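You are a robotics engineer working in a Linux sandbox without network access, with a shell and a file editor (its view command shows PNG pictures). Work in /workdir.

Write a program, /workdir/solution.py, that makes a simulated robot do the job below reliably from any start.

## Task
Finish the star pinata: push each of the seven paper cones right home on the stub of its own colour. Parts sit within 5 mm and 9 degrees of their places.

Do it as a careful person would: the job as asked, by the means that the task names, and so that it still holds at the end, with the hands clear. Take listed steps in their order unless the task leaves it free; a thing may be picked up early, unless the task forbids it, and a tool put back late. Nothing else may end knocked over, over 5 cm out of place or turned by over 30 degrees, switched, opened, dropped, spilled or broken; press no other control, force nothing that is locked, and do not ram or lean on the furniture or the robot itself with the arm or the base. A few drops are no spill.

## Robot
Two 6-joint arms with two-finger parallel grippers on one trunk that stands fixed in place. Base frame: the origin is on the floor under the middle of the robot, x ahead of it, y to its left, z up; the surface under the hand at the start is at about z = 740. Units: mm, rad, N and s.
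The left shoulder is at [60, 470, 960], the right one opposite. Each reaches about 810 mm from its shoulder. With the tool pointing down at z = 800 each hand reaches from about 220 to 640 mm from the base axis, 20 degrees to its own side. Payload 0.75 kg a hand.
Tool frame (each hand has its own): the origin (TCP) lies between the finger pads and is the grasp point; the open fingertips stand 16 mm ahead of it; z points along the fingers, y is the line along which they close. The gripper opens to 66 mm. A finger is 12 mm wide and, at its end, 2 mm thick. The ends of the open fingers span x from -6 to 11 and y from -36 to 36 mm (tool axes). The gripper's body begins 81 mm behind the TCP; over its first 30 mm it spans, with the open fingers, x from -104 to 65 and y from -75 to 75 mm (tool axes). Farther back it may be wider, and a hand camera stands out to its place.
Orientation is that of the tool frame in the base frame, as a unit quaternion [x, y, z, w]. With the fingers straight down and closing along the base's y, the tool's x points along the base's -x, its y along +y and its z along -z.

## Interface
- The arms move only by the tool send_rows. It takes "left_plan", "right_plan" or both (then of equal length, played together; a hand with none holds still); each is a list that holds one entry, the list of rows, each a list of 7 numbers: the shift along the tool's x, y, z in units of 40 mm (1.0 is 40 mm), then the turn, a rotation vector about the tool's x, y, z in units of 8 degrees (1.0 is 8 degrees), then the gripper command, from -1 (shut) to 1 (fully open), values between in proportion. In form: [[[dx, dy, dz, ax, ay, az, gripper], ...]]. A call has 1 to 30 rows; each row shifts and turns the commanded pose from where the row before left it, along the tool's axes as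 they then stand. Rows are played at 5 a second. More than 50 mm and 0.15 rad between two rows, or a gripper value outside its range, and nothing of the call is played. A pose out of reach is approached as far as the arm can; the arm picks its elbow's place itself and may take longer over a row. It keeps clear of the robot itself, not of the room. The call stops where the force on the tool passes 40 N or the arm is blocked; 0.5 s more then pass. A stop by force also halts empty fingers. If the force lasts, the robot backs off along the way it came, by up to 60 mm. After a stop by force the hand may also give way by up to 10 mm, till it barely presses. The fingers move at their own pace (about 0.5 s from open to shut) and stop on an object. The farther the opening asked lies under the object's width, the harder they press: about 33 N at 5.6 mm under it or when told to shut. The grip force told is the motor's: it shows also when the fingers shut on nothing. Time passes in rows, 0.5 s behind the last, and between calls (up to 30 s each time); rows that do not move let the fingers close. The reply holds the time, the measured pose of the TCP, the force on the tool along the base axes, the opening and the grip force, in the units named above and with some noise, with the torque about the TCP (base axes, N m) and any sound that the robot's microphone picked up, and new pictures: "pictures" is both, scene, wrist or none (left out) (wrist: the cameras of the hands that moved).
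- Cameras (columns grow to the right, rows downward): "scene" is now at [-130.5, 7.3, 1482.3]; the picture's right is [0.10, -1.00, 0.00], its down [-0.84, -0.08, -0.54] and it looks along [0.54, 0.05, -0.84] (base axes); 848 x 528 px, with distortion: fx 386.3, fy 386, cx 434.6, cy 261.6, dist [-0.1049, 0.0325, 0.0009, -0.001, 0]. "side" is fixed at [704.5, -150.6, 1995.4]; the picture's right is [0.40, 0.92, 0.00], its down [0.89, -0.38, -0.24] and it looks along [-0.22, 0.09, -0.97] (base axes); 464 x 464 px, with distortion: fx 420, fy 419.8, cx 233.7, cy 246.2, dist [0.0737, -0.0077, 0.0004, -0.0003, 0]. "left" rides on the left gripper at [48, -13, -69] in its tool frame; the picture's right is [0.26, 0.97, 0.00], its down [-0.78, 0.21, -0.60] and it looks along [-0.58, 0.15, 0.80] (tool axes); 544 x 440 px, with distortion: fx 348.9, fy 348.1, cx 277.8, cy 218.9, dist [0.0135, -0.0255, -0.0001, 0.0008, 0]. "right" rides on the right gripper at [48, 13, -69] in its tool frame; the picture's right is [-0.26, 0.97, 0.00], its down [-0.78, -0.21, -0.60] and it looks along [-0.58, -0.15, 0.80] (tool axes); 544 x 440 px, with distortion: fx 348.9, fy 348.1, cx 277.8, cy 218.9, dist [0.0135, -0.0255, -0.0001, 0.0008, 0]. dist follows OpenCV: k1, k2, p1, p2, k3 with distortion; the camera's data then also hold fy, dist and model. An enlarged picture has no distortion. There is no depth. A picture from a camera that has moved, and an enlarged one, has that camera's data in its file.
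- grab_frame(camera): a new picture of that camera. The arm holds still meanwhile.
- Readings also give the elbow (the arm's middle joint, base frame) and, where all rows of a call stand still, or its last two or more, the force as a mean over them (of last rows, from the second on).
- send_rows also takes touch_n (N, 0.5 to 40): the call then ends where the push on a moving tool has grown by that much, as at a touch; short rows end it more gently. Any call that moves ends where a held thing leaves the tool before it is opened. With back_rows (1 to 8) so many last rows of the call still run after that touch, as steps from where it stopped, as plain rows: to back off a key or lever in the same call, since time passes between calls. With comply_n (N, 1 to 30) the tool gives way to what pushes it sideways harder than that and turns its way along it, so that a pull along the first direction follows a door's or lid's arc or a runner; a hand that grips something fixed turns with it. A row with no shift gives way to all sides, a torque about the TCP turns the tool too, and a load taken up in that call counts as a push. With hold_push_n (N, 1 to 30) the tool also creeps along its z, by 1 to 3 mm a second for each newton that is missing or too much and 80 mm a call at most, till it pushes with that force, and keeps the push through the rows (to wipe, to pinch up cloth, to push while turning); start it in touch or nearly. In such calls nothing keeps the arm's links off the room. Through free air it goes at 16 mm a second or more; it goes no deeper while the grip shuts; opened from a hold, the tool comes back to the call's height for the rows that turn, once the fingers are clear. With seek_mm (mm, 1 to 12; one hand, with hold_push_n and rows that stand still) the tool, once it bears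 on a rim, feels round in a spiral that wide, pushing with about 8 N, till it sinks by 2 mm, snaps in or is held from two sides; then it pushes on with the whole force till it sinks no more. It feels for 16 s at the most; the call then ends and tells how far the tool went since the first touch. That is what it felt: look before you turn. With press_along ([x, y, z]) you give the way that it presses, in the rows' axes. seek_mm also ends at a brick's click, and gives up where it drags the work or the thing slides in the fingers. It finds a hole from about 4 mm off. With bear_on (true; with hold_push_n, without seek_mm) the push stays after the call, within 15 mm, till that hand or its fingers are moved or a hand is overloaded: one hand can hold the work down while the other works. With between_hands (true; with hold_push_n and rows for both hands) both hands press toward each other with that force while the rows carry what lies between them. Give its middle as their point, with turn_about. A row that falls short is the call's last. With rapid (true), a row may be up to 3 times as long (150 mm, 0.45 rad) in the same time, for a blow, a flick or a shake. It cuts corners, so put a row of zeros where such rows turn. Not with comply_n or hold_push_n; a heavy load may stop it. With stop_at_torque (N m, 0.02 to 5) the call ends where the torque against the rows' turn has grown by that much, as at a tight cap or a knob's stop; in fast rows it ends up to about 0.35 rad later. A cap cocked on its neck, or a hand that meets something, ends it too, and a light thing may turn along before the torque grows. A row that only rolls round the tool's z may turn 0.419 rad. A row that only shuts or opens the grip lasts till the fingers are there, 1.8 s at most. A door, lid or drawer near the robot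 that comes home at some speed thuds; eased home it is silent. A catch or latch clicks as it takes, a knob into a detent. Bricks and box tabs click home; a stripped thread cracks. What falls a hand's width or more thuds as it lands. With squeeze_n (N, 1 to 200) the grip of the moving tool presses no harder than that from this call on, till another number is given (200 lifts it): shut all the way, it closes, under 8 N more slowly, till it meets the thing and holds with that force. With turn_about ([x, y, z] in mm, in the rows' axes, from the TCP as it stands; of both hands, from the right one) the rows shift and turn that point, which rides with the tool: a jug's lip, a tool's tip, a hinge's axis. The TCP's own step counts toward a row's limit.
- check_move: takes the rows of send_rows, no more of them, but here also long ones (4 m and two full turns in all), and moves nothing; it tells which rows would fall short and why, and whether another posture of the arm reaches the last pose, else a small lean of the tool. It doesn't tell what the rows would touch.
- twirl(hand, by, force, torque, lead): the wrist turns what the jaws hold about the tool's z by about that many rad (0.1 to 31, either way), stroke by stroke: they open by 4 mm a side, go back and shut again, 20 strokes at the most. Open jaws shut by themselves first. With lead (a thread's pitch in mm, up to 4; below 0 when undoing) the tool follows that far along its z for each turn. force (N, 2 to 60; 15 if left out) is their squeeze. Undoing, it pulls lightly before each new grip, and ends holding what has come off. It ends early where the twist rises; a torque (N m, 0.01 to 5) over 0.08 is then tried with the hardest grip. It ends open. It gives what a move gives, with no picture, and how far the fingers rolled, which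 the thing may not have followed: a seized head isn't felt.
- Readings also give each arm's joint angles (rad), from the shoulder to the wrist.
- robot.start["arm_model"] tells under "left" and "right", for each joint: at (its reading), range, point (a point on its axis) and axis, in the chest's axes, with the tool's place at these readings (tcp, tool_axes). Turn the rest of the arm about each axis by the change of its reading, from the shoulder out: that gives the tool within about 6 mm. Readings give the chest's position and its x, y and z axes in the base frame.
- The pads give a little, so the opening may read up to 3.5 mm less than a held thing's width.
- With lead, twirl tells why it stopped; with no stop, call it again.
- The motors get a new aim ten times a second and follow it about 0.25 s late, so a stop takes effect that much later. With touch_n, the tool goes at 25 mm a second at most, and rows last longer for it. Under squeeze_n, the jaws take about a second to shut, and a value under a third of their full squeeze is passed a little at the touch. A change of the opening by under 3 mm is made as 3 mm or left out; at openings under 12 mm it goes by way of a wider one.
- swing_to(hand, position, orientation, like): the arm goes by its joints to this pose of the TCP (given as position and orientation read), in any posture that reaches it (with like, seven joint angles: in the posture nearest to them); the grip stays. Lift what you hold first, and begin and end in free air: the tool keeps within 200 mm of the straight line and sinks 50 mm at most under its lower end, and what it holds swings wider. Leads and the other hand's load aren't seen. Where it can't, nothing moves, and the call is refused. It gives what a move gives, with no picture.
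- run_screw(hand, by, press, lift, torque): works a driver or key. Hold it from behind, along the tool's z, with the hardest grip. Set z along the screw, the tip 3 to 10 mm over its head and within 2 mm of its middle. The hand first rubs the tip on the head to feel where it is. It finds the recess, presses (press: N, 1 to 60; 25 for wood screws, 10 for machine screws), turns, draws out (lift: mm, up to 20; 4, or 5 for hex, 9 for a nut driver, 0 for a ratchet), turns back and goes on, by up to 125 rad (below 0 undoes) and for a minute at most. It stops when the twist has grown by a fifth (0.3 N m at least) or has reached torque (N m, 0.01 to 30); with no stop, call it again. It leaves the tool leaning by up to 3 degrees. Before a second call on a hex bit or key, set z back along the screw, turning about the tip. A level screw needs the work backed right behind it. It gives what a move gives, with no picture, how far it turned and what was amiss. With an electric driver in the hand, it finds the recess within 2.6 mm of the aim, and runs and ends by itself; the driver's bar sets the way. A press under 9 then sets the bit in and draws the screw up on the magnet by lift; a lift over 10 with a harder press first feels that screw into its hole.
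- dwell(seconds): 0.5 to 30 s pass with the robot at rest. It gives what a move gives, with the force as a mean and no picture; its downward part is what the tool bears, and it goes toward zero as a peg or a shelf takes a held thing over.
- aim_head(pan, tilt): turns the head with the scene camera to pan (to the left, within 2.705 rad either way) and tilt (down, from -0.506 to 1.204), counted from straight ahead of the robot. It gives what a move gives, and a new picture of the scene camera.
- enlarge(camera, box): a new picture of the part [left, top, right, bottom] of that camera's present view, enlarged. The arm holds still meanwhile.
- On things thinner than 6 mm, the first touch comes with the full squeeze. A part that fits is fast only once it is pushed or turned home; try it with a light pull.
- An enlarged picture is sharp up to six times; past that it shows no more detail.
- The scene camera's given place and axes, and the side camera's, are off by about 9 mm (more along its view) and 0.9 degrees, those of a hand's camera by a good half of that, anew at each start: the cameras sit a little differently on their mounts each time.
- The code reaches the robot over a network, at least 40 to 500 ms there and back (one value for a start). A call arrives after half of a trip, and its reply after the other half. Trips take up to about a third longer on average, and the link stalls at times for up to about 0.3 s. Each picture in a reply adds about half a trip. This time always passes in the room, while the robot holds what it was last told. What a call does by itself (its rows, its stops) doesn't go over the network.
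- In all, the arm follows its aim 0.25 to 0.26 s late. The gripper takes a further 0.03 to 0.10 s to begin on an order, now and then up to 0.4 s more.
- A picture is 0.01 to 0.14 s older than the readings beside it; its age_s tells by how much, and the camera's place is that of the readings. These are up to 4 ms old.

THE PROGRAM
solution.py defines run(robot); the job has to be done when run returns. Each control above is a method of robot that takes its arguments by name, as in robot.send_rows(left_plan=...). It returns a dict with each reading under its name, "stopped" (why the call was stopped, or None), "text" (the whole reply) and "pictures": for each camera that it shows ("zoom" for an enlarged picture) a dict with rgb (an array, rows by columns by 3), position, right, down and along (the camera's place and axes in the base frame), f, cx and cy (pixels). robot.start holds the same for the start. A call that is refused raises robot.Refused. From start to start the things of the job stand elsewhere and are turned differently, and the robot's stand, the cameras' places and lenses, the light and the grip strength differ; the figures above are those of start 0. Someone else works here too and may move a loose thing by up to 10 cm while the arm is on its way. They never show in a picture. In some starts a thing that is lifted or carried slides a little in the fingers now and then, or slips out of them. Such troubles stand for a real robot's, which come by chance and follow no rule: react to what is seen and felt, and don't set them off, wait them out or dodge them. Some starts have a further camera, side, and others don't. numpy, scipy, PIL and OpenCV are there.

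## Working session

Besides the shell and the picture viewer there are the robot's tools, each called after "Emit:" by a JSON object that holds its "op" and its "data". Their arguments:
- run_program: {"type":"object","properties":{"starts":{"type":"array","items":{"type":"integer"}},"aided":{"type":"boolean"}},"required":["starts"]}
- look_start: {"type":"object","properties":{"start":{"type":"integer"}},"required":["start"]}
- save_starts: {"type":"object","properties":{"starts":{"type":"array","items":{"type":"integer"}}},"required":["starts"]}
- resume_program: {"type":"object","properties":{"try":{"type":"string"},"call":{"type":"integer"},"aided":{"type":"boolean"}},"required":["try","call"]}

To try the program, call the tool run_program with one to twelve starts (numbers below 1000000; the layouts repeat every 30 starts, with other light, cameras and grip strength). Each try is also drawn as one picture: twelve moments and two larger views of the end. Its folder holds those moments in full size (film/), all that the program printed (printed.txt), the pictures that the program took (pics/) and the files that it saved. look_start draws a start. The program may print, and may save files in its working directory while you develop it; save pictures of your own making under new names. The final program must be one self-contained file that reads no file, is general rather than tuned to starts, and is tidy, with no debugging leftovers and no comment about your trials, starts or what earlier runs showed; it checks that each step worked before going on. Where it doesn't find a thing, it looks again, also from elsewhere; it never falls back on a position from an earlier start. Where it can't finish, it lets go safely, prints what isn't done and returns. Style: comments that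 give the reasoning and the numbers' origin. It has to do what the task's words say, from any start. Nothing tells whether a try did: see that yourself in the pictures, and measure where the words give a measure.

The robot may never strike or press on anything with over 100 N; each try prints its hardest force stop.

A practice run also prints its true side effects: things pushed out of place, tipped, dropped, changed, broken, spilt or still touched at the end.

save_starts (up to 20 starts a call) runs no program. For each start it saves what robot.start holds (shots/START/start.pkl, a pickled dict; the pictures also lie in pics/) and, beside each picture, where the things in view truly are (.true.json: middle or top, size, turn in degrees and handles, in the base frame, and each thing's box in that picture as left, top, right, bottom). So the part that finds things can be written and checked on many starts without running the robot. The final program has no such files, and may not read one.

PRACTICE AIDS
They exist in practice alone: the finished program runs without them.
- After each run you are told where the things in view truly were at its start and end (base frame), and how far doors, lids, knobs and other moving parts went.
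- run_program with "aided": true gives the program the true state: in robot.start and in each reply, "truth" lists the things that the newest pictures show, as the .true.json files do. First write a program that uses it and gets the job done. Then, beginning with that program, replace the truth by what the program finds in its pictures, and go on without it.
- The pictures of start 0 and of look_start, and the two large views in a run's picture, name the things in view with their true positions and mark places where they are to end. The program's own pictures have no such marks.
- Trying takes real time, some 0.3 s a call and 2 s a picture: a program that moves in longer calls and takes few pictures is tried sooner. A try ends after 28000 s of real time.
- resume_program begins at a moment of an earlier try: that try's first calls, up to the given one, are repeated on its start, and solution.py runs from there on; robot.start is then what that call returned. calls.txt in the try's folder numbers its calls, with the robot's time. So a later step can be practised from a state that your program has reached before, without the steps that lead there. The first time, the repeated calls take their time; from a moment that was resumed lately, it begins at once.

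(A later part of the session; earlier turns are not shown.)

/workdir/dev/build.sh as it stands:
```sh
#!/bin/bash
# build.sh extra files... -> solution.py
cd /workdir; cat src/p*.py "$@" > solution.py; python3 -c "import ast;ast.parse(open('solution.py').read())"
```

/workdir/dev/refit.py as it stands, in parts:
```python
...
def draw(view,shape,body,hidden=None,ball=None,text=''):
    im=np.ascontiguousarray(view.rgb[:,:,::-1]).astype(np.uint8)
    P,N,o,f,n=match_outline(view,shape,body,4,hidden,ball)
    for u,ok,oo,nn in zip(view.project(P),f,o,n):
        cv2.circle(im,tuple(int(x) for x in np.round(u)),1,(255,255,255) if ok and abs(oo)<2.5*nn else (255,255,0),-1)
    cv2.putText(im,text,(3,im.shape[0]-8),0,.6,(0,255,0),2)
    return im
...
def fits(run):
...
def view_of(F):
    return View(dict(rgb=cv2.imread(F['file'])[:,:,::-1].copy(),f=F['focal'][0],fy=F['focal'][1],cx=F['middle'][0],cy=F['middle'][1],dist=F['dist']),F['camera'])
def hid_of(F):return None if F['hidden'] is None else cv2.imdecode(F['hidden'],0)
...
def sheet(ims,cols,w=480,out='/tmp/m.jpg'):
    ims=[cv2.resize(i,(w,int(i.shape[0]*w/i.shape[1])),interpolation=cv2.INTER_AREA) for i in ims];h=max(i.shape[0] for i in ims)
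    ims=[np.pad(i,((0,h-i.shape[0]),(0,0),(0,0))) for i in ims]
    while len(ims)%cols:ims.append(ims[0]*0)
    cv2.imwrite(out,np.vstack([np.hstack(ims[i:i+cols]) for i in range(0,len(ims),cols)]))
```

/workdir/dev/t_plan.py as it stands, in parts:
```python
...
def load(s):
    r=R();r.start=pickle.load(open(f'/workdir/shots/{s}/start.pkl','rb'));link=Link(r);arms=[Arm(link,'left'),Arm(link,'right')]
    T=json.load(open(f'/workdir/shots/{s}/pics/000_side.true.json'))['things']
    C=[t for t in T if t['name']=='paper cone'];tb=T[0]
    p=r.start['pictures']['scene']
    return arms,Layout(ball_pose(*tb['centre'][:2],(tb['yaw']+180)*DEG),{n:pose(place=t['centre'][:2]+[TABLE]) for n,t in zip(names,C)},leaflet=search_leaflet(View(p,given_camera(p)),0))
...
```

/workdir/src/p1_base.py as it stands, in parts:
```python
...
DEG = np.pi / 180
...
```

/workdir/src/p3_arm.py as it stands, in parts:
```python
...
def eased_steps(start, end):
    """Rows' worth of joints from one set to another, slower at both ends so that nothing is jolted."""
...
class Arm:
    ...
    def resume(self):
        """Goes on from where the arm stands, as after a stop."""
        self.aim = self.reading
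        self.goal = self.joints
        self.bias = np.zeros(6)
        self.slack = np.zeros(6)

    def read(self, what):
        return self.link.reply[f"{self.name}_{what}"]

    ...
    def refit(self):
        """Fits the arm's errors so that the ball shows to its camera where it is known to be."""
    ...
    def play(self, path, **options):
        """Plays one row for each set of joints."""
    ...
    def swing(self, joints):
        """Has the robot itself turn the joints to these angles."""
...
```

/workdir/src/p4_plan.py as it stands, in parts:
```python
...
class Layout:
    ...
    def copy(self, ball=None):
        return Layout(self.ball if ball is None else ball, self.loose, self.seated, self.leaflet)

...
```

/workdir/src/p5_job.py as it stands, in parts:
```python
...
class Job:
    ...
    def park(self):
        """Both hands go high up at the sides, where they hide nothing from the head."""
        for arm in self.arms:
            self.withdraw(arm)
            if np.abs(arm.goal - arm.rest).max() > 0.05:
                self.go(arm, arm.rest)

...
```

```bash
cd /workdir
cat > dev/x6.py <<'E'
np.set_printoptions(precision=1,suppress=True,linewidth=220)
def run(robot):
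    job=Job(robot);job.park();link=job.link
    rng=np.random.default_rng(int(abs(robot.start['left_position'][0])*10))
    for a in job.arms:
        a.swing(a.rest)
        def told():return np.delete(a.read("joint angles"), 2) * a.signs
        shown=0
        for k in range(9):
            mode=k%3
            q=np.array([rng.uniform(-50,10)*a.side,rng.uniform(-25,-10),rng.uniform(85,115),rng.uniform(-110,110),25,rng.uniform(-100,100)])*DEG
            a.play(eased_steps(a.goal,q))
            if k>=3:a.bias=rng.normal(size=6)*1.0*DEG
            for sgn in (-1,1):
                e=a.goal.copy();e[4]=sgn*25*DEG
                if mode==1:e[:3]+=rng.uniform(-8,8,3)*DEG
                if mode==2:
                    path=[np.r_[e[:4],p*sgn-a.bias[4],e[5]] for p in (-.33,-.2,-.065,.065,.2,.33)]+[e]
                else:path=eased_steps(a.goal,e)
                t0=link.reply['time']
                try:a.play(path)
                except Trouble as x:print(x)
                bad=np.abs(told()-e).max()>.2
                print(a.name,mode,'BAD' if bad else 'ok',e/DEG,(told()-e)/DEG,len(path),round(link.reply['time']-t0,1))
                if bad:
                    print([l for l in link.reply['text'].split('\n') if not l.startswith(('left_','right_'))],[k for k in link.reply if not k.startswith(('left_','right_'))])
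                    a.resume();a.swing(e)
            a.bias=np.zeros(6)
        a.play(eased_steps(a.goal,a.rest))
E
dev/build.sh dev/x6.py
```

```text
(no output)
```

Emit:
{"op": "run_program", "data": {"starts": [0,2,3], "aided": true}}

```text
start 0: the program ran to its end; ended at 218 s after 63 calls; force stops 0; side effects: none; picture: runs/020_start0/film.png
truly, at the start (base frame, mm): pinata ball middle [594.0, 38.0, 849.0], turned -35.0 degrees; paper cone middle [387.0, -481.0, 801.0], turned 62.0 degrees; paper cone middle [355.0, 394.0, 801.0], turned 96.0 degrees; paper cone middle [383.0, -262.0, 801.0], turned -17.0 degrees; paper cone middle [495.0, -402.0, 801.0], turned -62.0 degrees; paper cone middle [355.0, 242.0, 801.0], turned -142.0 degrees; paper cone middle [419.0, 466.0, 801.0], turned 43.0 degrees; paper cone middle [365.0, 123.0, 801.0], turned 105.0 degrees
truly, at the end (base frame, mm): pinata ball middle [594.0, 38.0, 849.0], turned -35.0 degrees; paper cone middle [387.0, -481.0, 801.0], turned 62.0 degrees; paper cone middle [355.0, 394.0, 801.0], turned 96.0 degrees; paper cone middle [383.0, -262.0, 801.0], turned -17.0 degrees; paper cone middle [495.0, -402.0, 801.0], turned -62.0 degrees; paper cone middle [355.0, 242.0, 801.0], turned -142.0 degrees; paper cone middle [419.0, 466.0, 801.0], turned 43.0 degrees; paper cone middle [365.0, 123.0, 801.0], turned 105.0 degrees; steamer lid middle [495.0, 825.0, 766.0], turned -90.0 degrees
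.  -12.6 113.3   6.3  25.  -70.4] [-0.7  1.8  0.5  0.4 -0.  -1.4] 11 3.2
left 1 ok [ -5.3  -9.9 101.1 -73.  -25.   81.2] [ 2.1  1.6  1.1 -0.3 -0.5  0.2] 11 3.1
left 1 ok [ -7.9 -10.7 102.1 -73.   25.   81.2] [ 2.4  1.7  1.1 -0.5 -0.2  1. ] 11 3.1
left 2 ok [  8.6 -17.9  85.1 -68.7 -25.  -13.1] [-0.8 -0.2  0.6  0.3  0.  -0.9] 7 2.4
left 2 ok [  8.6 -17.9  85.1 -68.7  25.  -13.1] [-0.9 -0.2  0.7  0.1 -0.6 -0.4] 7 2.3
right 0 ok [ 29.1 -14.7 104.7 -59.9 -25.   86.3] [ 0.1  0.5  0.7 -0.2  0.3  0.3] 11 3.1
right 0 ok [ 29.1 -14.7 104.7 -59.9  25.   86.3] [ 0.1  0.4  0.7  0.7  0.2 -0.5] 11 3.1
right 1 ok [ 11.7 -19.7  88.7  90.1 -25.   10.2] [-0.1  0.3  0.7  0.3  0.  -0.1] 11 3.2
right 1 ok [ 19.4 -12.2  86.7  90.1  25.   10.2] [ 0.1  0.5  0.7 -0.3 -0.2  0.3] 12 3.2
right 2 ok [ 28.1 -21.3  86.2  79.8 -25.  -86.9] [ 0.1  0.2  0.5  0.3  0.3 -0.5] 7 2.3
right 2 ok [ 28.1 -21.3  86.2  79.8  25.  -86.9] [ 0.2  0.2  0.4 -0.5 -0.1 -0.1] 7 2.5
right 0 ok [ 16.8 -18.9 106.3 -45.8 -25.  -10.4] [ 0.9  0.8  0.9  0.3  0.5 -0.3] 11 3.1
right 0 ok [ 16.8 -18.9 106.3 -45.8  25.  -10.4] [0.8 0.8 1.  0.2 0.2 0.1] 11 3.3
right 1 ok [  2.  -10.9 101.9 -93.  -25.   -7.4] [-0.5  0.9  1.2  0.6 -1.   1. ] 11 3.3
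right 1 ok [ -5.3  -9.3 103.9 -93.   25.   -7.4] [-0.3  0.8  0.9  0.2 -0.8  1.9] 12 3.4
right 2 ok [ 48.2 -17.5  94.7  72.1 -25.   52.7] [ 0.2  0.6  0.4  0.4  0.5 -0.5] 7 2.3
right 2 ok [ 48.2 -17.5  94.7  72.1  25.   52.7] [ 0.1  0.7  0.4 -0.2  0.6  0.3] 7 2.6
right 0 ok [ 27.2 -22.8  85.1  99.7 -25.  -88.4] [-0.8 -1.5  1.2 -1.1  0.2  1.1] 11 3.2
right 0 ok [ 27.2 -22.8  85.1  99.7  25.  -88.4] [-0.8 -1.5  1.2 -0.2  0.3  0. ] 11 3.2
right 1 ok [ 40.6  -5.9 106.4  44.4 -25.   80.8] [ 0.5  0.7  1.5 -1.   1.5 -0.9] 11 3.1
right 1 ok [ 33.7   0.9 114.1  44.4  25.   80.8] [ 0.7  0.7  1.1 -1.   0.9 -1. ] 12 3.4
send_rows was refused: row 1 steps farther than a row can; nothing moved
right 2 BAD [ 38.9 -13.5  96.2  30.2 -25.   43.3] [ 0.2  0.7  0.7 -0.6 50.4  0.2] 7 0.0
['time: 208.2', "right joints allow a turn about the tool's z of: [2.269, -3.84]", 'chest position: [0.1, -0.1, 960.1]', 'chest axes: [[1.0, 0.0, 0.0], [0.0, 1.0, 0.0], [0.0, 0.0, 1.0]]', 'head pan, tilt: [0.096, 0.997]'] ['stopped', 'text', 'time', 'chest position', 'chest axes', 'head pan, tilt', 'truth', 'pictures', 'arm_model', "left joints allow a turn about the tool's z of", "right joints allow a turn about the tool's z of"]
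right 2 ok [ 38.9 -13.5  96.2  30.2  25.   43.3] [ 0.   0.6  0.6 -0.4 -0.1  0.5] 7 2.3

start 2: the program crashed; ended at 141 s after 46 calls; force stops 0; side effects: none; picture: runs/020_start2/film.png
truly, at the start (base frame, mm): pinata ball middle [504.0, 33.0, 849.0], turned 59.0 degrees; paper cone middle [476.0, -409.0, 801.0], turned 1.0 degrees; paper cone middle [572.0, 308.0, 801.0], turned 96.0 degrees; paper cone middle [323.0, -171.0, 801.0], turned 39.0 degrees; paper cone middle [576.0, -221.0, 801.0], turned 160.0 degrees; paper cone middle [389.0, 272.0, 801.0], turned -122.0 degrees; paper cone middle [703.0, 344.0, 801.0], turned -133.0 degrees; paper cone middle [460.0, 283.0, 801.0], turned -93.0 degrees; steamer lid middle [495.0, 825.0, 766.0], turned -90.0 degrees; steamer rack middle [385.0, 1020.0, 814.0], turned -90.0 degrees
truly, at the end (base frame, mm): pinata ball middle [504.0, 33.0, 849.0], turned 59.0 degrees; paper cone middle [476.0, -409.0, 801.0], turned 1.0 degrees; paper cone middle [572.0, 308.0, 801.0], turned 96.0 degrees; paper cone middle [323.0, -171.0, 801.0], turned 39.0 degrees; paper cone middle [576.0, -221.0, 801.0], turned 160.0 degrees; paper cone middle [389.0, 272.0, 801.0], turned -122.0 degrees; paper cone middle [703.0, 344.0, 801.0], turned -133.0 degrees; paper cone middle [460.0, 283.0, 801.0], turned -93.0 degrees
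eft 2 ok [-46.  -10.8  92.6  15.   25.  -53.3] [ 0.1  0.8  0.4 -0.1 -0.3 -0.2] 7 2.2
left 0 ok [  8.3 -24.8  92.   83.  -25.   58.2] [ 0.6  0.1 -1.3  0.4 -0.1  0.3] 11 3.0
left 0 ok [  8.3 -24.8  92.   83.   25.   58.2] [ 0.9  0.1 -1.4  0.1 -0.4  0.5] 11 2.9
left 1 ok [ -0.1 -10.8 109.  101.2 -25.  -39.6] [ 1.2  2.1  2.  -0.9 -0.8  0.9] 11 3.0
left 1 ok [ -1.   -5.1 113.8 101.2  25.  -39.6] [ 1.3  2.1  1.6 -1.2 -0.8  1. ] 11 2.9
left 2 ok [  0.4 -13.  106.8  68.3 -25.  -32.2] [ 0.9 -0.2  0.3  1.   0.7  1.5] 7 2.2
left 2 ok [  0.4 -13.  106.8  68.3  25.  -32.2] [ 0.9 -0.2  0.1  0.3 -0.   1.7] 7 2.2
left 0 ok [  1.2 -14.7  92.5 -15.6 -25.  -51. ] [ 0.6  0.4 -0.1  0.2 -0.2 -2. ] 11 3.0
left 0 ok [  1.2 -14.7  92.5 -15.6  25.  -51. ] [ 0.9  0.4 -0.1 -1.  -0.5 -0.6] 11 2.9
left 1 ok [  7.9 -12.  103.5  -9.5 -25.    5. ] [ 1.5  0.1  2.3  3.4  1.8 -0.5] 11 2.9
left 1 ok [  0.3 -10.5  95.8  -9.5  25.    5. ] [1.8 0.  2.5 0.6 1.2 2.1] 11 2.9
left 2 ok [ -8.  -14.3  94.    9.3 -25.   29.4] [ 1.2  0.9  2.1  2.7  1.6 -1.9] 7 2.3
left 2 ok [ -8.  -14.3  94.    9.3  25.   29.4] [ 1.2  0.9  2.2 -0.1  1.2  0.6] 7 2.1
right 0 ok [ -1.2 -23.4  87.  -97.1 -25.  -61.1] [ 0.2  0.3  0.4 -0.8 -0.1  0.3] 11 2.9
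right 0 ok [ -1.2 -23.4  87.  -97.1  25.  -61.1] [ 0.1  0.   0.3 -0.4 -0.4  0.1] 11 3.0
right 1 ok [  5.6 -17.6  85.1  35.5 -25.    0.2] [-0.2  0.6  0.4  0.5  0.6  0.3] 11 3.0
right 1 ok [  9.7 -24.4  81.7  35.5  25.    0.2] [ 0.3  0.1  0.8 -0.5 -0.4  0.5] 11 2.9
right 2 ok [  1.2 -22.8 100.3 -18.8 -25.   69.4] [-0.2  0.7  0.7  0.4  0.7 -0.2] 7 2.2
right 2 ok [  1.2 -22.8 100.3 -18.8  25.   69.4] [ 0.2  0.7  0.8 -0.7  0.2  0.6] 7 2.1
right 0 ok [ 36.3 -12.5  97.5 -16.6 -25.   14.6] [2.1 2.8 1.5 0.8 0.3 0.9] 11 3.0
right 0 ok [ 36.3 -12.5  97.5 -16.6  25.   14.6] [2.1 2.9 1.5 1.3 0.4 0.5] 11 3.0
Traceback (most recent call last):
  File "solution.py", line 1785, in run
    a.play(eased_steps(a.goal,q))
    ~~~~~~^^^^^^^^^^^^^^^^^^^^^^^
  File "solution.py", line 762, in play
    reply = self.link.call("send_rows", **{f"{self.name}_plan": [rows.tolist()]}, **options)
  File "solution.py", line 653, in call
    raise Trouble(f"{control} was refused: {refusal}") from None
<run_path>.Trouble: send_rows was refused: row 1 steps farther than a row can; nothing moved

start 3: the program ran to its end; ended at 196 s after 60 calls; force stops 0; side effects: none; picture: runs/020_start3/film.png
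truly, at the start (base frame, mm): pinata ball middle [407.0, 12.0, 849.0], turned 63.0 degrees; paper cone middle [376.0, -346.0, 801.0], turned -88.0 degrees; paper cone middle [330.0, 452.0, 801.0], turned 9.0 degrees; paper cone middle [371.0, -235.0, 801.0], turned 174.0 degrees; paper cone middle [540.0, -192.0, 801.0], turned -136.0 degrees; paper cone middle [267.0, 273.0, 801.0], turned -39.0 degrees; paper cone middle [366.0, 301.0, 801.0], turned -163.0 degrees; paper cone middle [269.0, 190.0, 801.0], turned -144.0 degrees
truly, at the end (base frame, mm): pinata ball middle [407.0, 12.0, 849.0], turned 63.0 degrees; paper cone middle [376.0, -346.0, 801.0], turned -88.0 degrees; paper cone middle [330.0, 452.0, 801.0], turned 9.0 degrees; paper cone middle [371.0, -235.0, 801.0], turned 174.0 degrees; paper cone middle [540.0, -192.0, 801.0], turned -136.0 degrees; paper cone middle [267.0, 273.0, 801.0], turned -39.0 degrees; paper cone middle [366.0, 301.0, 801.0], turned -163.0 degrees; paper cone middle [269.0, 190.0, 801.0], turned -144.0 degrees; steamer lid middle [395.0, 825.0, 766.0], turned -90.0 degrees
0.   25.   55. ] [-0.6  0.9  1.7  1.   0.4  0.6] 11 3.0
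left 1 ok [ -9.4 -16.9  94.7  44.1 -25.  -27.1] [ 0.3  1.5 -1.6  0.4  1.   0.8] 11 2.9
left 1 ok [-10.   -9.6  90.3  44.1  25.  -27.1] [ 0.4  1.5 -1.4  0.9  0.8 -0. ] 11 3.0
left 2 ok [  0.2 -23.6  94.4 -52.9 -25.   41.6] [ 0.2  0.4  1.6 -1.5  0.2  0.9] 7 2.2
left 2 ok [  0.2 -23.6  94.4 -52.9  25.   41.6] [ 0.4  0.5  1.9 -0.9 -0.1  0.6] 7 2.1
left 0 ok [  1.  -21.5 107.1 -40.7 -25.   82.8] [-0.8  0.7  1.   1.6  0.4 -1.3] 11 2.9
left 0 ok [  1.  -21.5 107.1 -40.7  25.   82.8] [-0.5  0.8  1.   0.8 -0.   0. ] 11 2.9
left 1 ok [ -2.  -22.1  84.3  67.4 -25.  -41.9] [ 0.3  1.   1.8 -0.3 -0.6  2.1] 12 3.2
left 1 ok [  5.2 -17.7  89.   67.4  25.  -41.9] [ 0.5  1.7  1.1  0.  -0.8  1.1] 12 3.2
left 2 ok [ -0.3 -20.8 104.6  86.9 -25.  -72.8] [-1.   0.5  0.5  1.8  1.5  0.9] 7 2.1
left 2 ok [ -0.3 -20.8 104.6  86.9  25.  -72.8] [-0.7  0.5  0.5  1.6  1.1  0.8] 7 2.2
right 0 ok [ -3.3 -15.7 102.3 -63.1 -25.   34.9] [ 0.3  0.5  0.8  0.5  0.6 -0.7] 11 3.1
right 0 ok [ -3.3 -15.7 102.3 -63.1  25.   34.9] [ 0.3  0.5  0.8 -0.2  0.4  0.1] 11 3.2
right 1 ok [ 49.8  -9.2 109.1 -43.  -25.  -36.5] [ 0.2  0.6  0.6  0.3  0.7 -0.5] 11 2.9
right 1 ok [ 43.1 -13.2 112.9 -43.   25.  -36.5] [ 0.1  0.6  0.9 -0.6 -0.3  0.4] 11 2.9
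right 2 ok [ 37.3 -10.4  89.4   2.3 -25.  -88.6] [ 0.   0.9  0.2 -0.   0.1 -0.3] 7 2.1
right 2 ok [ 37.3 -10.4  89.4   2.3  25.  -88.6] [-0.2  0.9  0.3  0.3  0.3 -0.6] 7 2.1
right 0 ok [ 28.5 -16.2 114.1  -5.5 -25.    5.6] [-0.4  0.7  0.7  0.6  0.5 -0.2] 11 2.9
right 0 ok [ 28.5 -16.2 114.1  -5.5  25.    5.6] [-0.3  0.7  0.9  0.6  0.1 -0.1] 11 3.0
right 1 ok [ 37.7 -15.4  94.1  86.  -25.  -45.5] [ 0.8 -1.6  3.  -0.   0.7  1.7] 11 3.1
right 1 ok [ 39.  -16.6  92.8  86.   25.  -45.5] [ 0.2 -1.6  2.6 -0.2  1.4  1.6] 11 2.9
right 2 ok [ -5.7 -14.7 110.  -11.6 -25.  -66.9] [-1.   0.5  2.2 -3.2  0.1 -0.4] 7 2.2
right 2 ok [ -5.7 -14.7 110.  -11.6  25.  -66.9] [-1.1  0.3  2.2 -1.9 -0.6 -1.5] 7 2.3
right 0 ok [ -4.5 -15.4 104.8  97.  -25.  -10.3] [-0.   0.7 -0.1 -0.9  0.   0.7] 11 3.0
right 0 ok [ -4.5 -15.4 104.8  97.   25.  -10.3] [-0.   0.7 -0.2 -1.2 -0.6  0.7] 11 2.9
right 1 ok [ -5.9 -25.5 104.6 -66.3 -25.  -19.4] [-0.3  0.2  0.6 -1.1 -0.2 -0.4] 11 2.9
right 1 ok [ -5.3 -30.6  99.3 -66.3  25.  -19.4] [-0.4  0.5  0.6 -1.1 -0.4 -0.3] 11 2.9
right 2 ok [ 41.2 -22.3 100.6 -50.7 -25.   75.8] [-0.4  0.7  1.3  1.1 -0.2 -0.6] 7 2.4
right 2 ok [ 41.2 -22.3 100.6 -50.7  25.   75.8] [-1.1  0.8  1.3  2.7 -1.2 -2. ] 7 2.5
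```

```bash
cd /workdir; grep -c ok runs/020_*/printed.txt; grep -B1 -A1 BAD runs/020_*/printed.txt | cut -c1-300
```

```text
runs/020_start0/printed.txt:35
runs/020_start2/printed.txt:26
runs/020_start3/printed.txt:36
runs/020_start0/printed.txt-send_rows was refused: row 1 steps farther than a row can; nothing moved
runs/020_start0/printed.txt:right 2 BAD [ 38.9 -13.5  96.2  30.2 -25.   43.3] [ 0.2  0.7  0.7 -0.6 50.4  0.2] 7 0.0
runs/020_start0/printed.txt-['time: 208.2', "right joints allow a turn about the tool's z of: [2.269, -3.84]", 'chest position: [0.1, -0.1, 960.1]', 'chest axes: [[1.0, 0.0, 0.0], [0.0, 1.0, 0.0], [0.0, 0.0, 1.0]]', 'head pan, tilt: [0.096, 0.997]'] ['stopped', 'text', 'time', 'chest position', 'che
```

```bash
cd /workdir; cat dev/t_plan.py dev/t_plan2.py; python3 - <<'E'
import json,glob,numpy as np
out=[]
for s in range(30):
    f=glob.glob(f'shots/{s}/pics/*scene.true.json')[0];T=json.load(open(f))
    T=T if isinstance(T,list) else T.get('things',T)
    b=[t for t in T if t['name']=='pinata ball'][0]['centre']
    d=min(np.hypot(b[0]-60,b[1]-y) for y in (470,-470))
    cs=[t['centre'] for t in T if t['name']=='paper cone']
    dc=[min(np.hypot(c[0]-60,c[1]-y) for y in (470,-470)) for c in cs]
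    out.append((round(d),s,b[:2],round(max(dc)),round(min(c[0] for c in cs)),round(max(c[0] for c in cs))))
for o in sorted(out):print(o)
E
```

```text
import sys,pickle,json,time,glob
exec(''.join(open(f).read() for f in sorted(glob.glob('/workdir/src/p[1-4]*.py'))))
np.set_printoptions(precision=0,suppress=True,linewidth=200)
names='pink yellow green orange blue purple red'.split()
class R: pass
def load(s):
    r=R();r.start=pickle.load(open(f'/workdir/shots/{s}/start.pkl','rb'));link=Link(r);arms=[Arm(link,'left'),Arm(link,'right')]
    T=json.load(open(f'/workdir/shots/{s}/pics/000_side.true.json'))['things']
    C=[t for t in T if t['name']=='paper cone'];tb=T[0]
    p=r.start['pictures']['scene']
    return arms,Layout(ball_pose(*tb['centre'][:2],(tb['yaw']+180)*DEG),{n:pose(place=t['centre'][:2]+[TABLE]) for n,t in zip(names,C)},leaflet=search_leaflet(View(p,given_camera(p)),0))
spots_of=table_spots
def simulate(arms,lay,spots,event=None):
    o=f'ball {lay.ball[:2,3]}';fresh=True
    for it in range(25):
        if event:o+=event(it,lay)
        if not lay.pending():break
        c,p=next_cone(arms,lay);tg=None
        if p is None or (fresh and (p.mark<GOOD or not lay.seated)):
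            tg=plan_ball(arms,lay,spots,False)
            if tg is None and p is None:
                c,take=plan_shift(arms,lay,spots)
                if take:
                    lv=plan_leave(take.arm,lay,c,take.grip,upright(lay.loose[c]),spots);lay.loose[c]=lv.frame;o+=f' <{c} {take.mark:.0f} {lv.mark:.0f} {lv.frame[:2,3]}>';continue
                tg=plan_ball(arms,lay,spots,True);o+='*'
            if tg is not None:
                o+=f' | {tg[:2,3]} {yaw_of(tg)/DEG:.0f} (';fresh=False
                for k in range(5):
                    st=plan_stroke(arms,lay,spots,tg)
                    if st is None:o+='X';break
                    o+=st[0].arm.name[0];lay.ball=st[1][-1]
                    if ball_there(lay.ball,tg):break
                o+=')';continue
        if p is None:
            o+=' STUCK '+str({c:round(plan_any_take(arms,lay,c).mark) for c in lay.pending()});break
        o+=f" {c[:2]}{p.arm.name[0].upper()}{p.mark:.0f}";del lay.loose[c];lay.seated[c]=along(SEAT);fresh=True
    else:o+=' LOOP'
    return o
if __name__=='__main__':
  for s in map(int,sys.argv[1:]):
    arms,lay=load(s);t0=time.time()
    print(s,simulate(arms,lay,spots_of(lay)),f'{time.time()-t0:.0f}s',flush=True)
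import sys
sys.argv,args=sys.argv[:1],sys.argv[1:]
__name__='x'
exec(open('/workdir/dev/t_plan.py').read())
if args[0]=='grips':
    arms,lay=load(0);a=arms[0]
    for g in BALL_GRIPS:
        lay=Layout(ball_pose(400,0,0),{}, {c:along(SEAT) for c in RING});room=lay.room(stub=TOP)
        fr=spun(lay.ball,np.arange(0,60,5));finger=FINGER_BEADS+[0,33,0,0];B=np.vstack([finger,finger*[1,-1,1,1],GRIPPER_BEADS])
        print([room.clearance(placed(drawn_back(fr,s)@g,B)).min().round() for s in(0,.5,1)])
    sys.exit()
for s in map(int,args[1:]):
    arms,lay=load(s%30);spots=spots_of(lay);rng=np.random.default_rng(s);when=rng.integers(0,8);t0=time.time()
    def event(it,lay):
        if it!=when or not lay.loose:return ''
        c=rng.choice(list(lay.loose));others=lay.room(cone=c)
        for _ in range(100):
            if args[0]=='move':
                a=rng.uniform(0,6.3);new=shifted(lay.loose[c],rng.uniform(40,100)*np.array([np.cos(a),np.sin(a),0]))
            else:
                k=rng.uniform();new=resting_cone(lay.loose[c][:2,3]*k+lay.ball[:2,3]*(1-k)+rng.normal(size=2)*50,rng.uniform(0,6.3))
            if others.clearance(placed(new,CONE_BEADS))>(15 if args[0]=='move' else 0) and new[0,3]>270:lay.loose[c]=new;break
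        return f' [{c} {new[:2,3]} {np.arctan2(new[1,2],new[0,2])/DEG:.0f}]'
    print(s,simulate(arms,lay,spots,event),f'{time.time()-t0:.0f}s',flush=True)
(473, 9, [419.0, -162.0], 622, 350, 612)
(477, 14, [477.0, -239.0], 656, 329, 569)
(483, 27, [408.0, -135.0], 590, 349, 542)
(507, 25, [452.0, -149.0], 652, 398, 667)
(511, 16, [442.0, -130.0], 574, 375, 603)
(515, 21, [328.0, -30.0], 598, 339, 605)
(525, 28, [402.0, -72.0], 683, 266, 580)
(538, 4, [448.0, -98.0], 652, 358, 664)
(547, 5, [522.0, -178.0], 650, 338, 606)
(568, 20, [538.0, -164.0], 695, 355, 697)
(570, 15, [472.0, -76.0], 575, 395, 628)
(571, 7, [389.0, -3.0], 476, 311, 530)
(574, 24, [417.0, -20.0], 688, 308, 678)
(575, 3, [407.0, 12.0], 555, 267, 540)
(578, 29, [424.0, -21.0], 679, 336, 681)
(590, 1, [519.0, -100.0], 554, 292, 609)
(592, 18, [475.0, -48.0], 696, 381, 679)
(594, 19, [537.0, -116.0], 589, 339, 584)
(596, 10, [542.0, -119.0], 595, 355, 560)
(599, 12, [532.0, -101.0], 494, 245, 516)
(605, 11, [532.0, -91.0], 613, 384, 599)
(614, 13, [500.0, -42.0], 676, 352, 649)
(615, 22, [526.0, -68.0], 637, 387, 626)
(623, 2, [504.0, 33.0], 655, 323, 703)
(625, 8, [490.0, 16.0], 620, 332, 648)
(634, 6, [497.0, -11.0], 603, 356, 596)
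(638, 23, [541.0, -51.0], 648, 356, 691)
(648, 26, [548.0, -43.0], 605, 278, 616)
(687, 0, [594.0, 38.0], 462, 355, 495)
(703, 17, [661.0, -105.0], 704, 396, 646)
```

```bash
cd /workdir; for r in 14 17 21 26; do echo == $r; grep -E "SURVEY|true ball|Trouble|stroke" runs/019_start$r/printed.txt | cut -c1-220 | head -24; done
```

```text
== 14
c16 t14 SURVEY ball [ 463.2 -242. ] 70.9 loose ye(388,184) gr(390,-451) or(554,-446) pi(453,-545) pu(470,120) bl(319,-3) re(558,-62) seated  missing [] leaf [ 819. -491.]
    true ball [ 477. -239.] 72 
c33 t45 SURVEY ball [ 463.2 -242. ] 70.9 loose ye(388,184) gr(390,-451) or(554,-446) pi(453,-545) pu(470,120) bl(319,-3) re(558,-62) seated  missing [] leaf [ 819. -491.]
    true ball [ 477. -239.] 72 
c50 t72 SURVEY ball [ 463.2 -242. ] 70.9 loose ye(388,184) gr(390,-451) or(554,-446) pi(453,-545) pu(470,120) bl(319,-3) re(558,-61) seated  missing [] leaf [ 819. -491.]
    true ball [ 477. -239.] 72 
c51 t72 stroke right to [ 390. -100.] -45 23 [27.8  7.7 96.3  1.8 66.1 -1.9]
c83 t145 SURVEY ball [385.5 -95.5] -25.6 loose ye(388,184) gr(390,-451) or(554,-446) pi(453,-545) pu(470,120) bl(319,-3) re(558,-61) seated  missing [] leaf [ 819. -491.]
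    true ball [397. -93.] -25 
c84 t145 stroke left to [ 390. -100.] -45 25 [-56.9  25.6  77.5  -9.5  36.8  12.1]
Trouble: the ball is not where it was.
c96 t166 SURVEY ball [ 388.9 -159.7] -25.2 loose ye(388,184) gr(390,-451) or(554,-446) pi(453,-545) pu(470,120) bl(319,-3) re(558,-62) seated  missing [] leaf [ 819. -491.]
    true ball [ 401. -157.] -25 
c97 t166 stroke right to [ 390. -100.] -45 25 [50.8 11.6 90.9 -7.4 72.2 59.7]
c125 t216 SURVEY ball [ 386.2 -100.2] -43.9 loose ye(388,184) gr(390,-451) or(554,-446) pi(453,-545) pu(470,120) bl(319,-3) re(558,-62) seated  missing [] leaf [ 819. -491.]
    true ball [398. -97.] -43 
Trouble: swing_to was refused: it found no way there; nothing moved.
Trouble: swing_to was refused: it found no way there; nothing moved.
Trouble: swing_to was refused: it found no way there; nothing moved.
Trouble: swing_to was refused: it found no way there; nothing moved.
Trouble: swing_to was refused: it found no way there; nothing moved.
Trouble: swing_to was refused: it found no way there; nothing moved.
== 17
c15 t12 SURVEY ball [656.2 -98.3] -13.2 loose ye(399,116) gr(436,-268) or(516,-265) pu(641,86) bl(423,-94) re(501,136) seated pi[-0.4 -0.6 -3. ][-5.7  1.9] missing [] leaf [ 875. -459.]
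    true ball [ 661. -105.] -14 pi [139.3  51.   62.1] 0
c31 t34 SURVEY ball [656.1 -98.3] -13.2 loose ye(399,116) gr(436,-268) or(516,-265) pu(641,86) bl(423,-94) re(501,136) seated pi[-0.7 -1.4 -5.6][-5.8  2.2] missing [] leaf [ 875. -459.]
    true ball [ 661. -105.] -14 pi [139.3  51.   62.1] 0
c47 t52 SURVEY ball [656.1 -98.3] -13.2 loose ye(399,116) gr(436,-268) or(516,-265) pu(641,86) bl(423,-94) re(501,136) seated pi[-0.7 -1.5 -5.8][-5.8  2.2] missing [] leaf [ 875. -459.]
    true ball [ 661. -105.] -14 pi [139.3  51.   62.1] 0
Trouble: swing_to was refused: it found no way there; nothing moved.
c73 t90 SURVEY ball [656.1 -98.3] -13.2 loose gr(436,-268) or(516,-265) pu(641,86) bl(423,-94) re(501,136) seated pi[-0.8 -1.8 -4.1][-6.2  3.1] missing [] leaf [ 875. -459.]
    true ball [ 661. -105.] -14 pi [139.3  51.   62.1] 0
Trouble: swing_to was refused: it found no way there; nothing moved.
c83 t102 SURVEY ball [656.1 -98.3] -13.2 loose gr(436,-268) or(516,-265) pu(641,86) bl(423,-94) re(501,136) seated pi[-0.2 -0.   0.2][-8.4  1.5] missing [] leaf [ 875. -459.]
    true ball [ 661. -105.] -14 pi [139.3  51.   62.1] 0
Trouble: swing_to was refused: it found no way there; nothing moved.
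c93 t114 SURVEY ball [656.1 -98.3] -13.2 loose gr(436,-268) or(516,-265) pu(641,86) bl(423,-94) re(501,136) seated pi[-0.   0.5  0.3][-8.6  0.5] missing [] leaf [ 875. -459.]
    true ball [ 661. -105.] -14 pi [139.3  51.   62.1] 0
Trouble: swing_to was refused: it found no way there; nothing moved.
c103 t126 SURVEY ball [656.1 -98.3] -13.2 loose gr(436,-268) or(516,-265) pu(641,86) bl(423,-94) re(501,136) seated pi[-0.   0.4 -0. ][-8.5  0.6] missing [] leaf [ 875. -459.]
    true ball [ 661. -105.] -14 pi [139.3  51.   62.1] 0
Trouble: swing_to was refused: it found no way there; nothing moved.
c113 t138 SURVEY ball [656.1 -98.3] -13.2 loose gr(436,-268) or(516,-265) pu(641,86) bl(423,-94) re(501,136) seated pi[-0.1  0.2 -1. ][-8.2  0.6] missing [] leaf [ 875. -459.]
    true ball [ 661. -105.] -14 pi [139.3  51.   62.1] 0
Trouble: swing_to was refused: it found no way there; nothing moved.
c123 t150 SURVEY ball [656.1 -98.3] -13.2 loose gr(436,-268) or(516,-265) pu(641,86) bl(423,-94) re(501,136) seated pi[-0.1  0.3  0. ][-8.5  0.7] missing [] leaf [ 875. -459.]
    true ball [ 661. -105.] -14 pi [139.3  51.   62.1] 0
== 21
c16 t12 SURVEY ball [312.4 -29.4] -152.2 loose ye(497,341) gr(330,-256) or(403,-350) pi(323,-342) pu(590,224) bl(326,158) re(440,172) seated  missing [] leaf [ 671. -389.]
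    true ball [328. -30.] -152 
c33 t34 SURVEY ball [312.3 -29.4] -152.2 loose ye(497,341) gr(330,-256) or(403,-350) pi(323,-342) pu(590,224) bl(326,158) re(440,172) seated  missing [] leaf [ 671. -389.]
    true ball [328. -30.] -152 
c50 t54 SURVEY ball [312.4 -29.4] -152.2 loose ye(497,341) gr(330,-256) or(403,-350) pi(323,-342) pu(590,224) bl(326,158) re(440,172) seated  missing [] leaf [ 671. -389.]
    true ball [328. -30.] -152 
c51 t54 stroke left to [312.4 -29.4] -15 25 [-42.   38.2  56.6 -43.   86.   95.9]
c82 t115 SURVEY ball [294.2 -32.8] -48.5 loose ye(497,341) gr(330,-256) or(403,-350) pi(323,-342) pu(590,224) bl(326,158) re(440,171) seated  missing [] leaf [ 671. -389.]
    true ball [310. -33.] -48 
c83 t115 stroke left to [312.4 -29.4] -15 25 [-54.9  17.3  85.4 -18.7  56.9  42.4]
c111 t157 SURVEY ball [312.1 -26.9] -23.5 loose ye(497,341) gr(330,-256) or(403,-350) pi(323,-342) pu(590,224) bl(326,158) re(440,172) seated  missing [] leaf [ 671. -389.]
    true ball [328. -27.] -23 
c112 t157 stroke left to [312.4 -29.4] -15 25 [-58.4  24.6  71.2  -5.4  74.5  17.9]
c135 t188 SURVEY ball [311.  -25.6] -16.1 loose ye(497,341) gr(330,-256) or(403,-350) pi(323,-342) pu(590,224) bl(326,158) re(440,172) seated  missing [] leaf [ 671. -389.]
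    true ball [327. -26.] -16 
Trouble: swing_to was refused: it found no way there; nothing moved.
Trouble: swing_to was refused: it found no way there; nothing moved.
Trouble: swing_to was refused: it found no way there; nothing moved.
Trouble: swing_to was refused: it found no way there; nothing moved.
Trouble: swing_to was refused: it found no way there; nothing moved.
Trouble: swing_to was refused: it found no way there; nothing moved.
Trouble: swing_to was refused: it found no way there; nothing moved.
== 26
c16 t10 SURVEY ball [541.1 -45.5] 148.0 loose ye(271,263) gr(392,-418) or(611,-234) pi(432,-510) pu(553,292) bl(284,89) re(354,179) seated  missing [] leaf [ 711. -505.]
    true ball [548. -43.] 148 
c33 t29 SURVEY ball [541.1 -45.5] 148.0 loose ye(271,263) gr(392,-418) or(612,-234) pi(432,-510) pu(553,292) bl(284,89) re(354,179) seated  missing [] leaf [ 711. -505.]
    true ball [548. -43.] 148 
c50 t48 SURVEY ball [541.1 -45.5] 148.0 loose ye(271,263) gr(392,-418) or(612,-234) pi(432,-510) pu(553,292) bl(284,89) re(354,179) seated  missing [] leaf [ 711. -505.]
    true ball [548. -43.] 148 
c51 t48 stroke right to [370. -80.] -45 16 [ 20.2  47.5  47.2  59.   77.7 -83.5]
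c82 t103 SURVEY ball [374.3 -82.7] -170.1 loose ye(271,263) gr(392,-418) or(612,-234) pi(432,-510) pu(553,292) bl(284,89) re(354,179) seated  missing [] leaf [ 711. -505.]
    true ball [380. -79.] -170 
c83 t103 stroke right to [370. -80.] -45 25 [ 57.9  33.5  56.1  -5.8  94.1 101.6]
c111 t148 SURVEY ball [369.8 -86.4] -45.7 loose ye(271,263) gr(392,-418) or(612,-234) pi(432,-510) pu(552,292) bl(284,89) re(354,179) seated  missing [] leaf [ 711. -505.]
    true ball [376. -83.] -46 
Trouble: swing_to was refused: it found no way there; nothing moved.
Trouble: swing_to was refused: it found no way there; nothing moved.
Trouble: swing_to was refused: it found no way there; nothing moved.
Trouble: swing_to was refused: it found no way there; nothing moved.
Trouble: swing_to was refused: it found no way there; nothing moved.
Trouble: swing_to was refused: it found no way there; nothing moved.
Trouble: swing_to was refused: it found no way there; nothing moved.
```

```bash
cd /workdir; cat > /tmp/a.py <<'E'
exec(open('/workdir/dev/refit.py').read())
ims=[]
F17=[F for F in fits('019_start17') if F['who']=='<genexpr>' and F['ball'] is not None]
print([(F['call'],round(F['out'][1],2)) for F in F17][:12])
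F=max(F17[:3],key=lambda F:F['out'][1]);ims.append(draw(view_of(F),F['shape'],F['out'][0],hid_of(F),F['ball'],'17 %.2f'%F['out'][1]))
for r in ('019_start0','019_start26'):
    for F in fits(r):
        if F['who'] in('see_cone','<genexpr>') and F['ball'] is None or F['who']=='see_cone':
            if F['out'][1]<.6:
                print(r,F['call'],F['who'],F['out'][1]);
                if len(ims)<9 and (F['who']=='see_cone' or F['search']==4):ims.append(draw(view_of(F),F['shape'],F['out'][0],hid_of(F),F['ball'],'%s c%d %.2f'%(r[9:],F['call'],F['out'][1])))
sheet(ims,3,560)
E
python3 /tmp/a.py
```

```text
[(9, 0.09), (9, 0.0), (9, 0.0), (9, 0.4), (9, 0.0), (9, 0.12), (25, 0.09), (25, 0.0), (25, 0.0), (25, 0.4), (25, 0.0), (25, 0.5)]
019_start0 77 see_cone 0.44144144144144143
019_start0 81 <genexpr> 0.35294117647058826
019_start0 81 <genexpr> 0.36470588235294116
019_start0 81 <genexpr> 0.36470588235294116
019_start26 120 see_cone 0.5819672131147541
019_start26 122 see_cone 0.45454545454545453
019_start26 127 <genexpr> 0.46534653465346537
019_start26 127 <genexpr> 0.4752475247524752
019_start26 127 <genexpr> 0.46534653465346537
```

View /tmp/m.jpg

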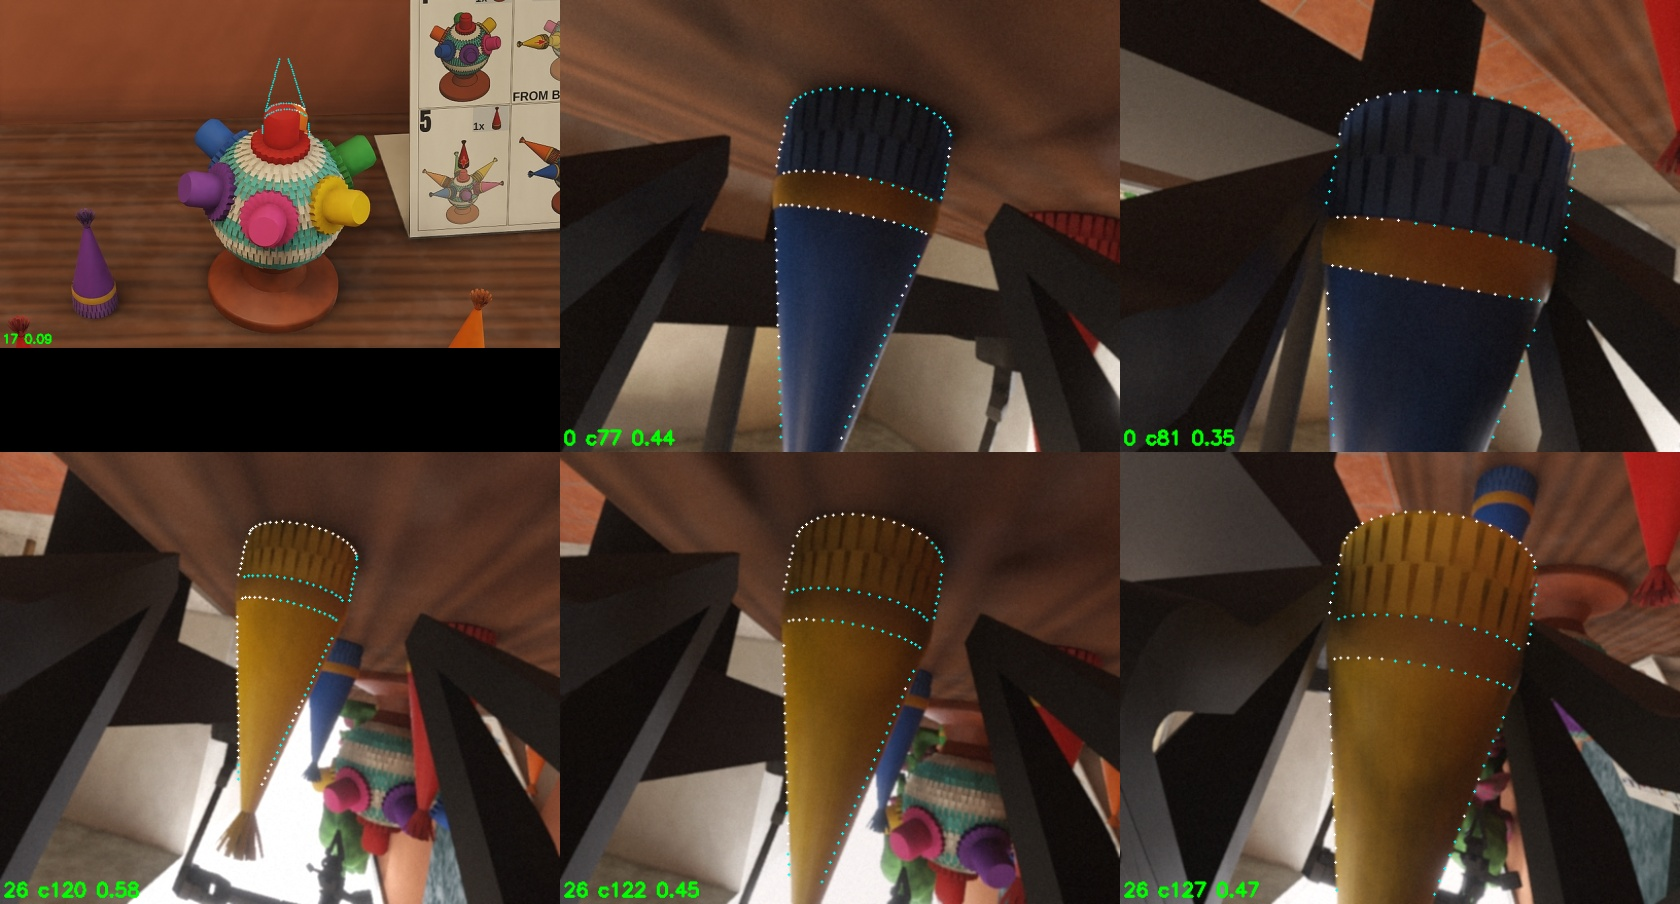

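```bash
cd /workdir; cat > /tmp/a.py <<'E'
exec(open('/workdir/dev/refit.py').read())
def prof(run,call,pts):
    F=[F for F in fits(run) if F['call']==call][0];v=view_of(F)
    for (x,y) in pts:
        s=v.rgb[y-1:y+2,x-14:x+12:2].mean(0);h=cv2.cvtColor(s[None]/255,cv2.COLOR_RGB2HSV)[0]
        print(run,call,(x,y));print(' H',h[:,0].round());print(' S',(h[:,1]*100).round());print(' V',(h[:,2]*255).round())
k=544/560
prof('019_start26',122,[(int((898-560)*k),int((750-452)*k)),(int((940-560)*k),int((570-452)*k)),(int((865-560)*k),int((815-452)*k))])
prof('019_start0',77,[(int((950-560)*k),int(150*k)),(int((900-560)*k),int(310*k)),(int((870-560)*k),int(380*k))])
prof('019_start0',81,[(int((1572-1120)*k),int(180*k)),(int((1520-1120)*k),int(370*k)),(int((1335-1120)*k),int(380*k))])
E
python3 /tmp/a.py; ls runs/017_start2 runs/016_start2 runs/015_start3
```

```text
019_start26 122 (328, 289)
 H [  7. 257. 227. 223. 222. 223. 224. 225. 225. 225. 229. 235. 278.]
 S [41. 27. 51. 54. 55. 55. 55. 55. 55. 51. 45. 36. 24.]
 V [ 82.  91. 107. 107.  97.  92.  86.  79.  73.  69.  63.  54.  52.]
019_start26 122 (369, 114)
 H [21. 23. 21. 19. 21. 20. 21. 22. 20. 17. 17. 16. 14.]
 S [82. 82. 80. 82. 80. 77. 82. 80. 77. 65. 50. 43. 42.]
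 V [58. 60. 57. 55. 57. 60. 60. 61. 56. 51. 47. 48. 53.]
019_start26 122 (296, 352)
 H [ 20.  20.  15.  13.  13.  10.   3.   9.  20.   6.  13. 276. 233.]
 S [41. 37. 28. 16.  6.  3.  2.  3.  3.  3.  2.  2. 10.]
 V [107. 118. 124. 150. 224. 247. 248. 248. 248. 247. 247. 218. 145.]
019_start0 77 (378, 145)
 H [251. 247. 243. 237. 234. 226. 234. 259. 349.  16.  19.  19.  21.]
 S [18. 24. 20. 22. 35. 35. 30. 26. 21. 48. 57. 56. 56.]
 V [20. 25. 29. 29. 30. 32. 41. 40. 53. 59. 61. 63. 66.]
019_start0 77 (330, 301)
 H [233. 230. 239. 233. 240. 240. 246. 261. 308.  14.  16.  21.  13.]
 S [26. 28. 30. 30. 25. 22. 24. 19. 15. 24. 28. 34. 24.]
 V [40. 42. 48. 47. 55. 62. 66. 68. 35. 29. 27. 28. 31.]
019_start0 77 (301, 369)
 H [232. 232. 230. 236. 243. 224. 250. 279.  10.  26.  30.  29.  30.]
 S [27. 26. 26. 24. 19. 20. 14.  6. 12. 35. 39. 40. 39.]
 V [ 49.  47.  51.  57.  65.  72.  87. 120. 116.  87.  89.  94.  96.]
019_start0 81 (439, 174)
 H [244. 240. 243. 300. 355.  15.  27.  30.  28.  27.  28.  30.  29.]
 S [17. 18. 18. 15. 13. 25. 31. 38. 37. 39. 37. 36. 36.]
 V [ 34.  35.  35.  32.  57.  69. 116. 119. 121. 122. 124. 127. 128.]
019_start0 81 (388, 359)
 H [270. 276. 268. 270. 313.   5.  27.  30.  35.  35.  34.  32.  31.]
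 S [35. 27. 25. 12. 17. 24. 27. 27. 28. 26. 27. 25. 23.]
 V [ 23.  25.  25.  23.  27.  37. 100. 139. 139. 139. 139. 137.  74.]
019_start0 81 (208, 369)
 H [ 33.  31.  30.  28.   6. 247. 236. 236. 234. 235. 233. 226. 229.]
 S [46. 48. 47. 40. 13. 15. 18. 17. 17. 18. 20. 26. 26.]
 V [141. 140. 140. 138. 112.  89.  86.  80.  77.  72.  72.  67.  64.]
runs/015_start3:
calls.txt
film
film.png
pics
printed.txt
solution.py
v017_ball.jpg
v019_ball.jpg
v021_ball.jpg
v023_ball.jpg
v027_ball.jpg
v029_ball.jpg

runs/016_start2:
calls.txt
film
film.png
fits.pkl
pics
printed.txt
solution.py
v017_ball.jpg
v019_ball.jpg
v021_ball.jpg
v034_ball.jpg
v036_ball.jpg
v038_ball.jpg
v051_ball.jpg
v058_ball.jpg
v062_ball.jpg
v088_yellow.jpg
v092_yellow.jpg
v094_yellow.jpg
v100_held.jpg
v102_ball.jpg
v102_held.jpg
v108_ball.jpg
v108_held.jpg
v112_ball.jpg
v112_held.jpg
v115_ball.jpg
v115_held.jpg
v117_ball.jpg
v117_held.jpg
v119_ball.jpg
v119_held.jpg
v121_ball.jpg
v121_held.jpg
v137_yellow.jpg
v149_yellow.jpg
v161_yellow.jpg
v173_yellow.jpg
v185_yellow.jpg
v197_yellow.jpg
v209_yellow.jpg
v221_yellow.jpg

runs/017_start2:
calls.txt
film
film.png
fits.pkl
pics
printed.txt
solution.py
v017_ball.jpg
v019_ball.jpg
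v021_ball.jpg
v034_ball.jpg
v036_ball.jpg
v038_ball.jpg
v051_ball.jpg
v056_ball.jpg
v060_ball.jpg
v090_yellow.jpg
v095_yellow.jpg
v097_yellow.jpg
v101_held.jpg
v103_ball.jpg
v103_held.jpg
v110_ball.jpg
v110_held.jpg
v112_ball.jpg
v112_held.jpg
v116_ball.jpg
v116_held.jpg
v118_ball.jpg
v118_held.jpg
v135_green.jpg
v138_green.jpg
v140_green.jpg
v145_held.jpg
v147_ball.jpg
v147_held.jpg
v150_ball.jpg
v150_held.jpg
v153_ball.jpg
v153_held.jpg
v156_ball.jpg
v156_held.jpg
v158_ball.jpg
v158_held.jpg
v174_orange.jpg
v180_orange.jpg
v183_orange.jpg
v188_held.jpg
v191_ball.jpg
v191_held.jpg
v194_ball.jpg
v194_held.jpg
v197_ball.jpg
v197_held.jpg
v205_ball.jpg
v205_held.jpg
v207_ball.jpg
v207_held.jpg
v221_pink.jpg
v225_pink.jpg
v227_pink.jpg
v231_held.jpg
v243_ball.jpg
v243_held.jpg
v250_ball.jpg
v250_held.jpg
v252_ball.jpg
v252_held.jpg
v255_ball.jpg
v255_held.jpg
v257_ball.jpg
v257_held.jpg
v270_purple.jpg
v275_purple.jpg
v277_purple.jpg
v281_held.jpg
v283_ball.jpg
v283_held.jpg
v286_ball.jpg
v286_held.jpg
v289_ball.jpg
v289_held.jpg
v293_ball.jpg
v293_held.jpg
v295_ball.jpg
v295_held.jpg
v308_blue.jpg
v312_blue.jpg
v314_blue.jpg
v318_held.jpg
v321_ball.jpg
v321_held.jpg
v325_ball.jpg
v325_held.jpg
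v328_ball.jpg
v328_held.jpg
v335_ball.jpg
v335_held.jpg
v337_ball.jpg
v337_held.jpg
v339_ball.jpg
v339_held.jpg
v349_red.jpg
v354_red.jpg
v356_red.jpg
v362_held.jpg
v364_ball.jpg
v364_held.jpg
v369_ball.jpg
v369_held.jpg
v372_ball.jpg
v372_held.jpg
v375_ball.jpg
v375_held.jpg
v377_ball.jpg
v377_held.jpg
v388_ball.jpg
v392_pink.jpg
v394_pink.jpg
v398_ball.jpg
v398_held.jpg
```

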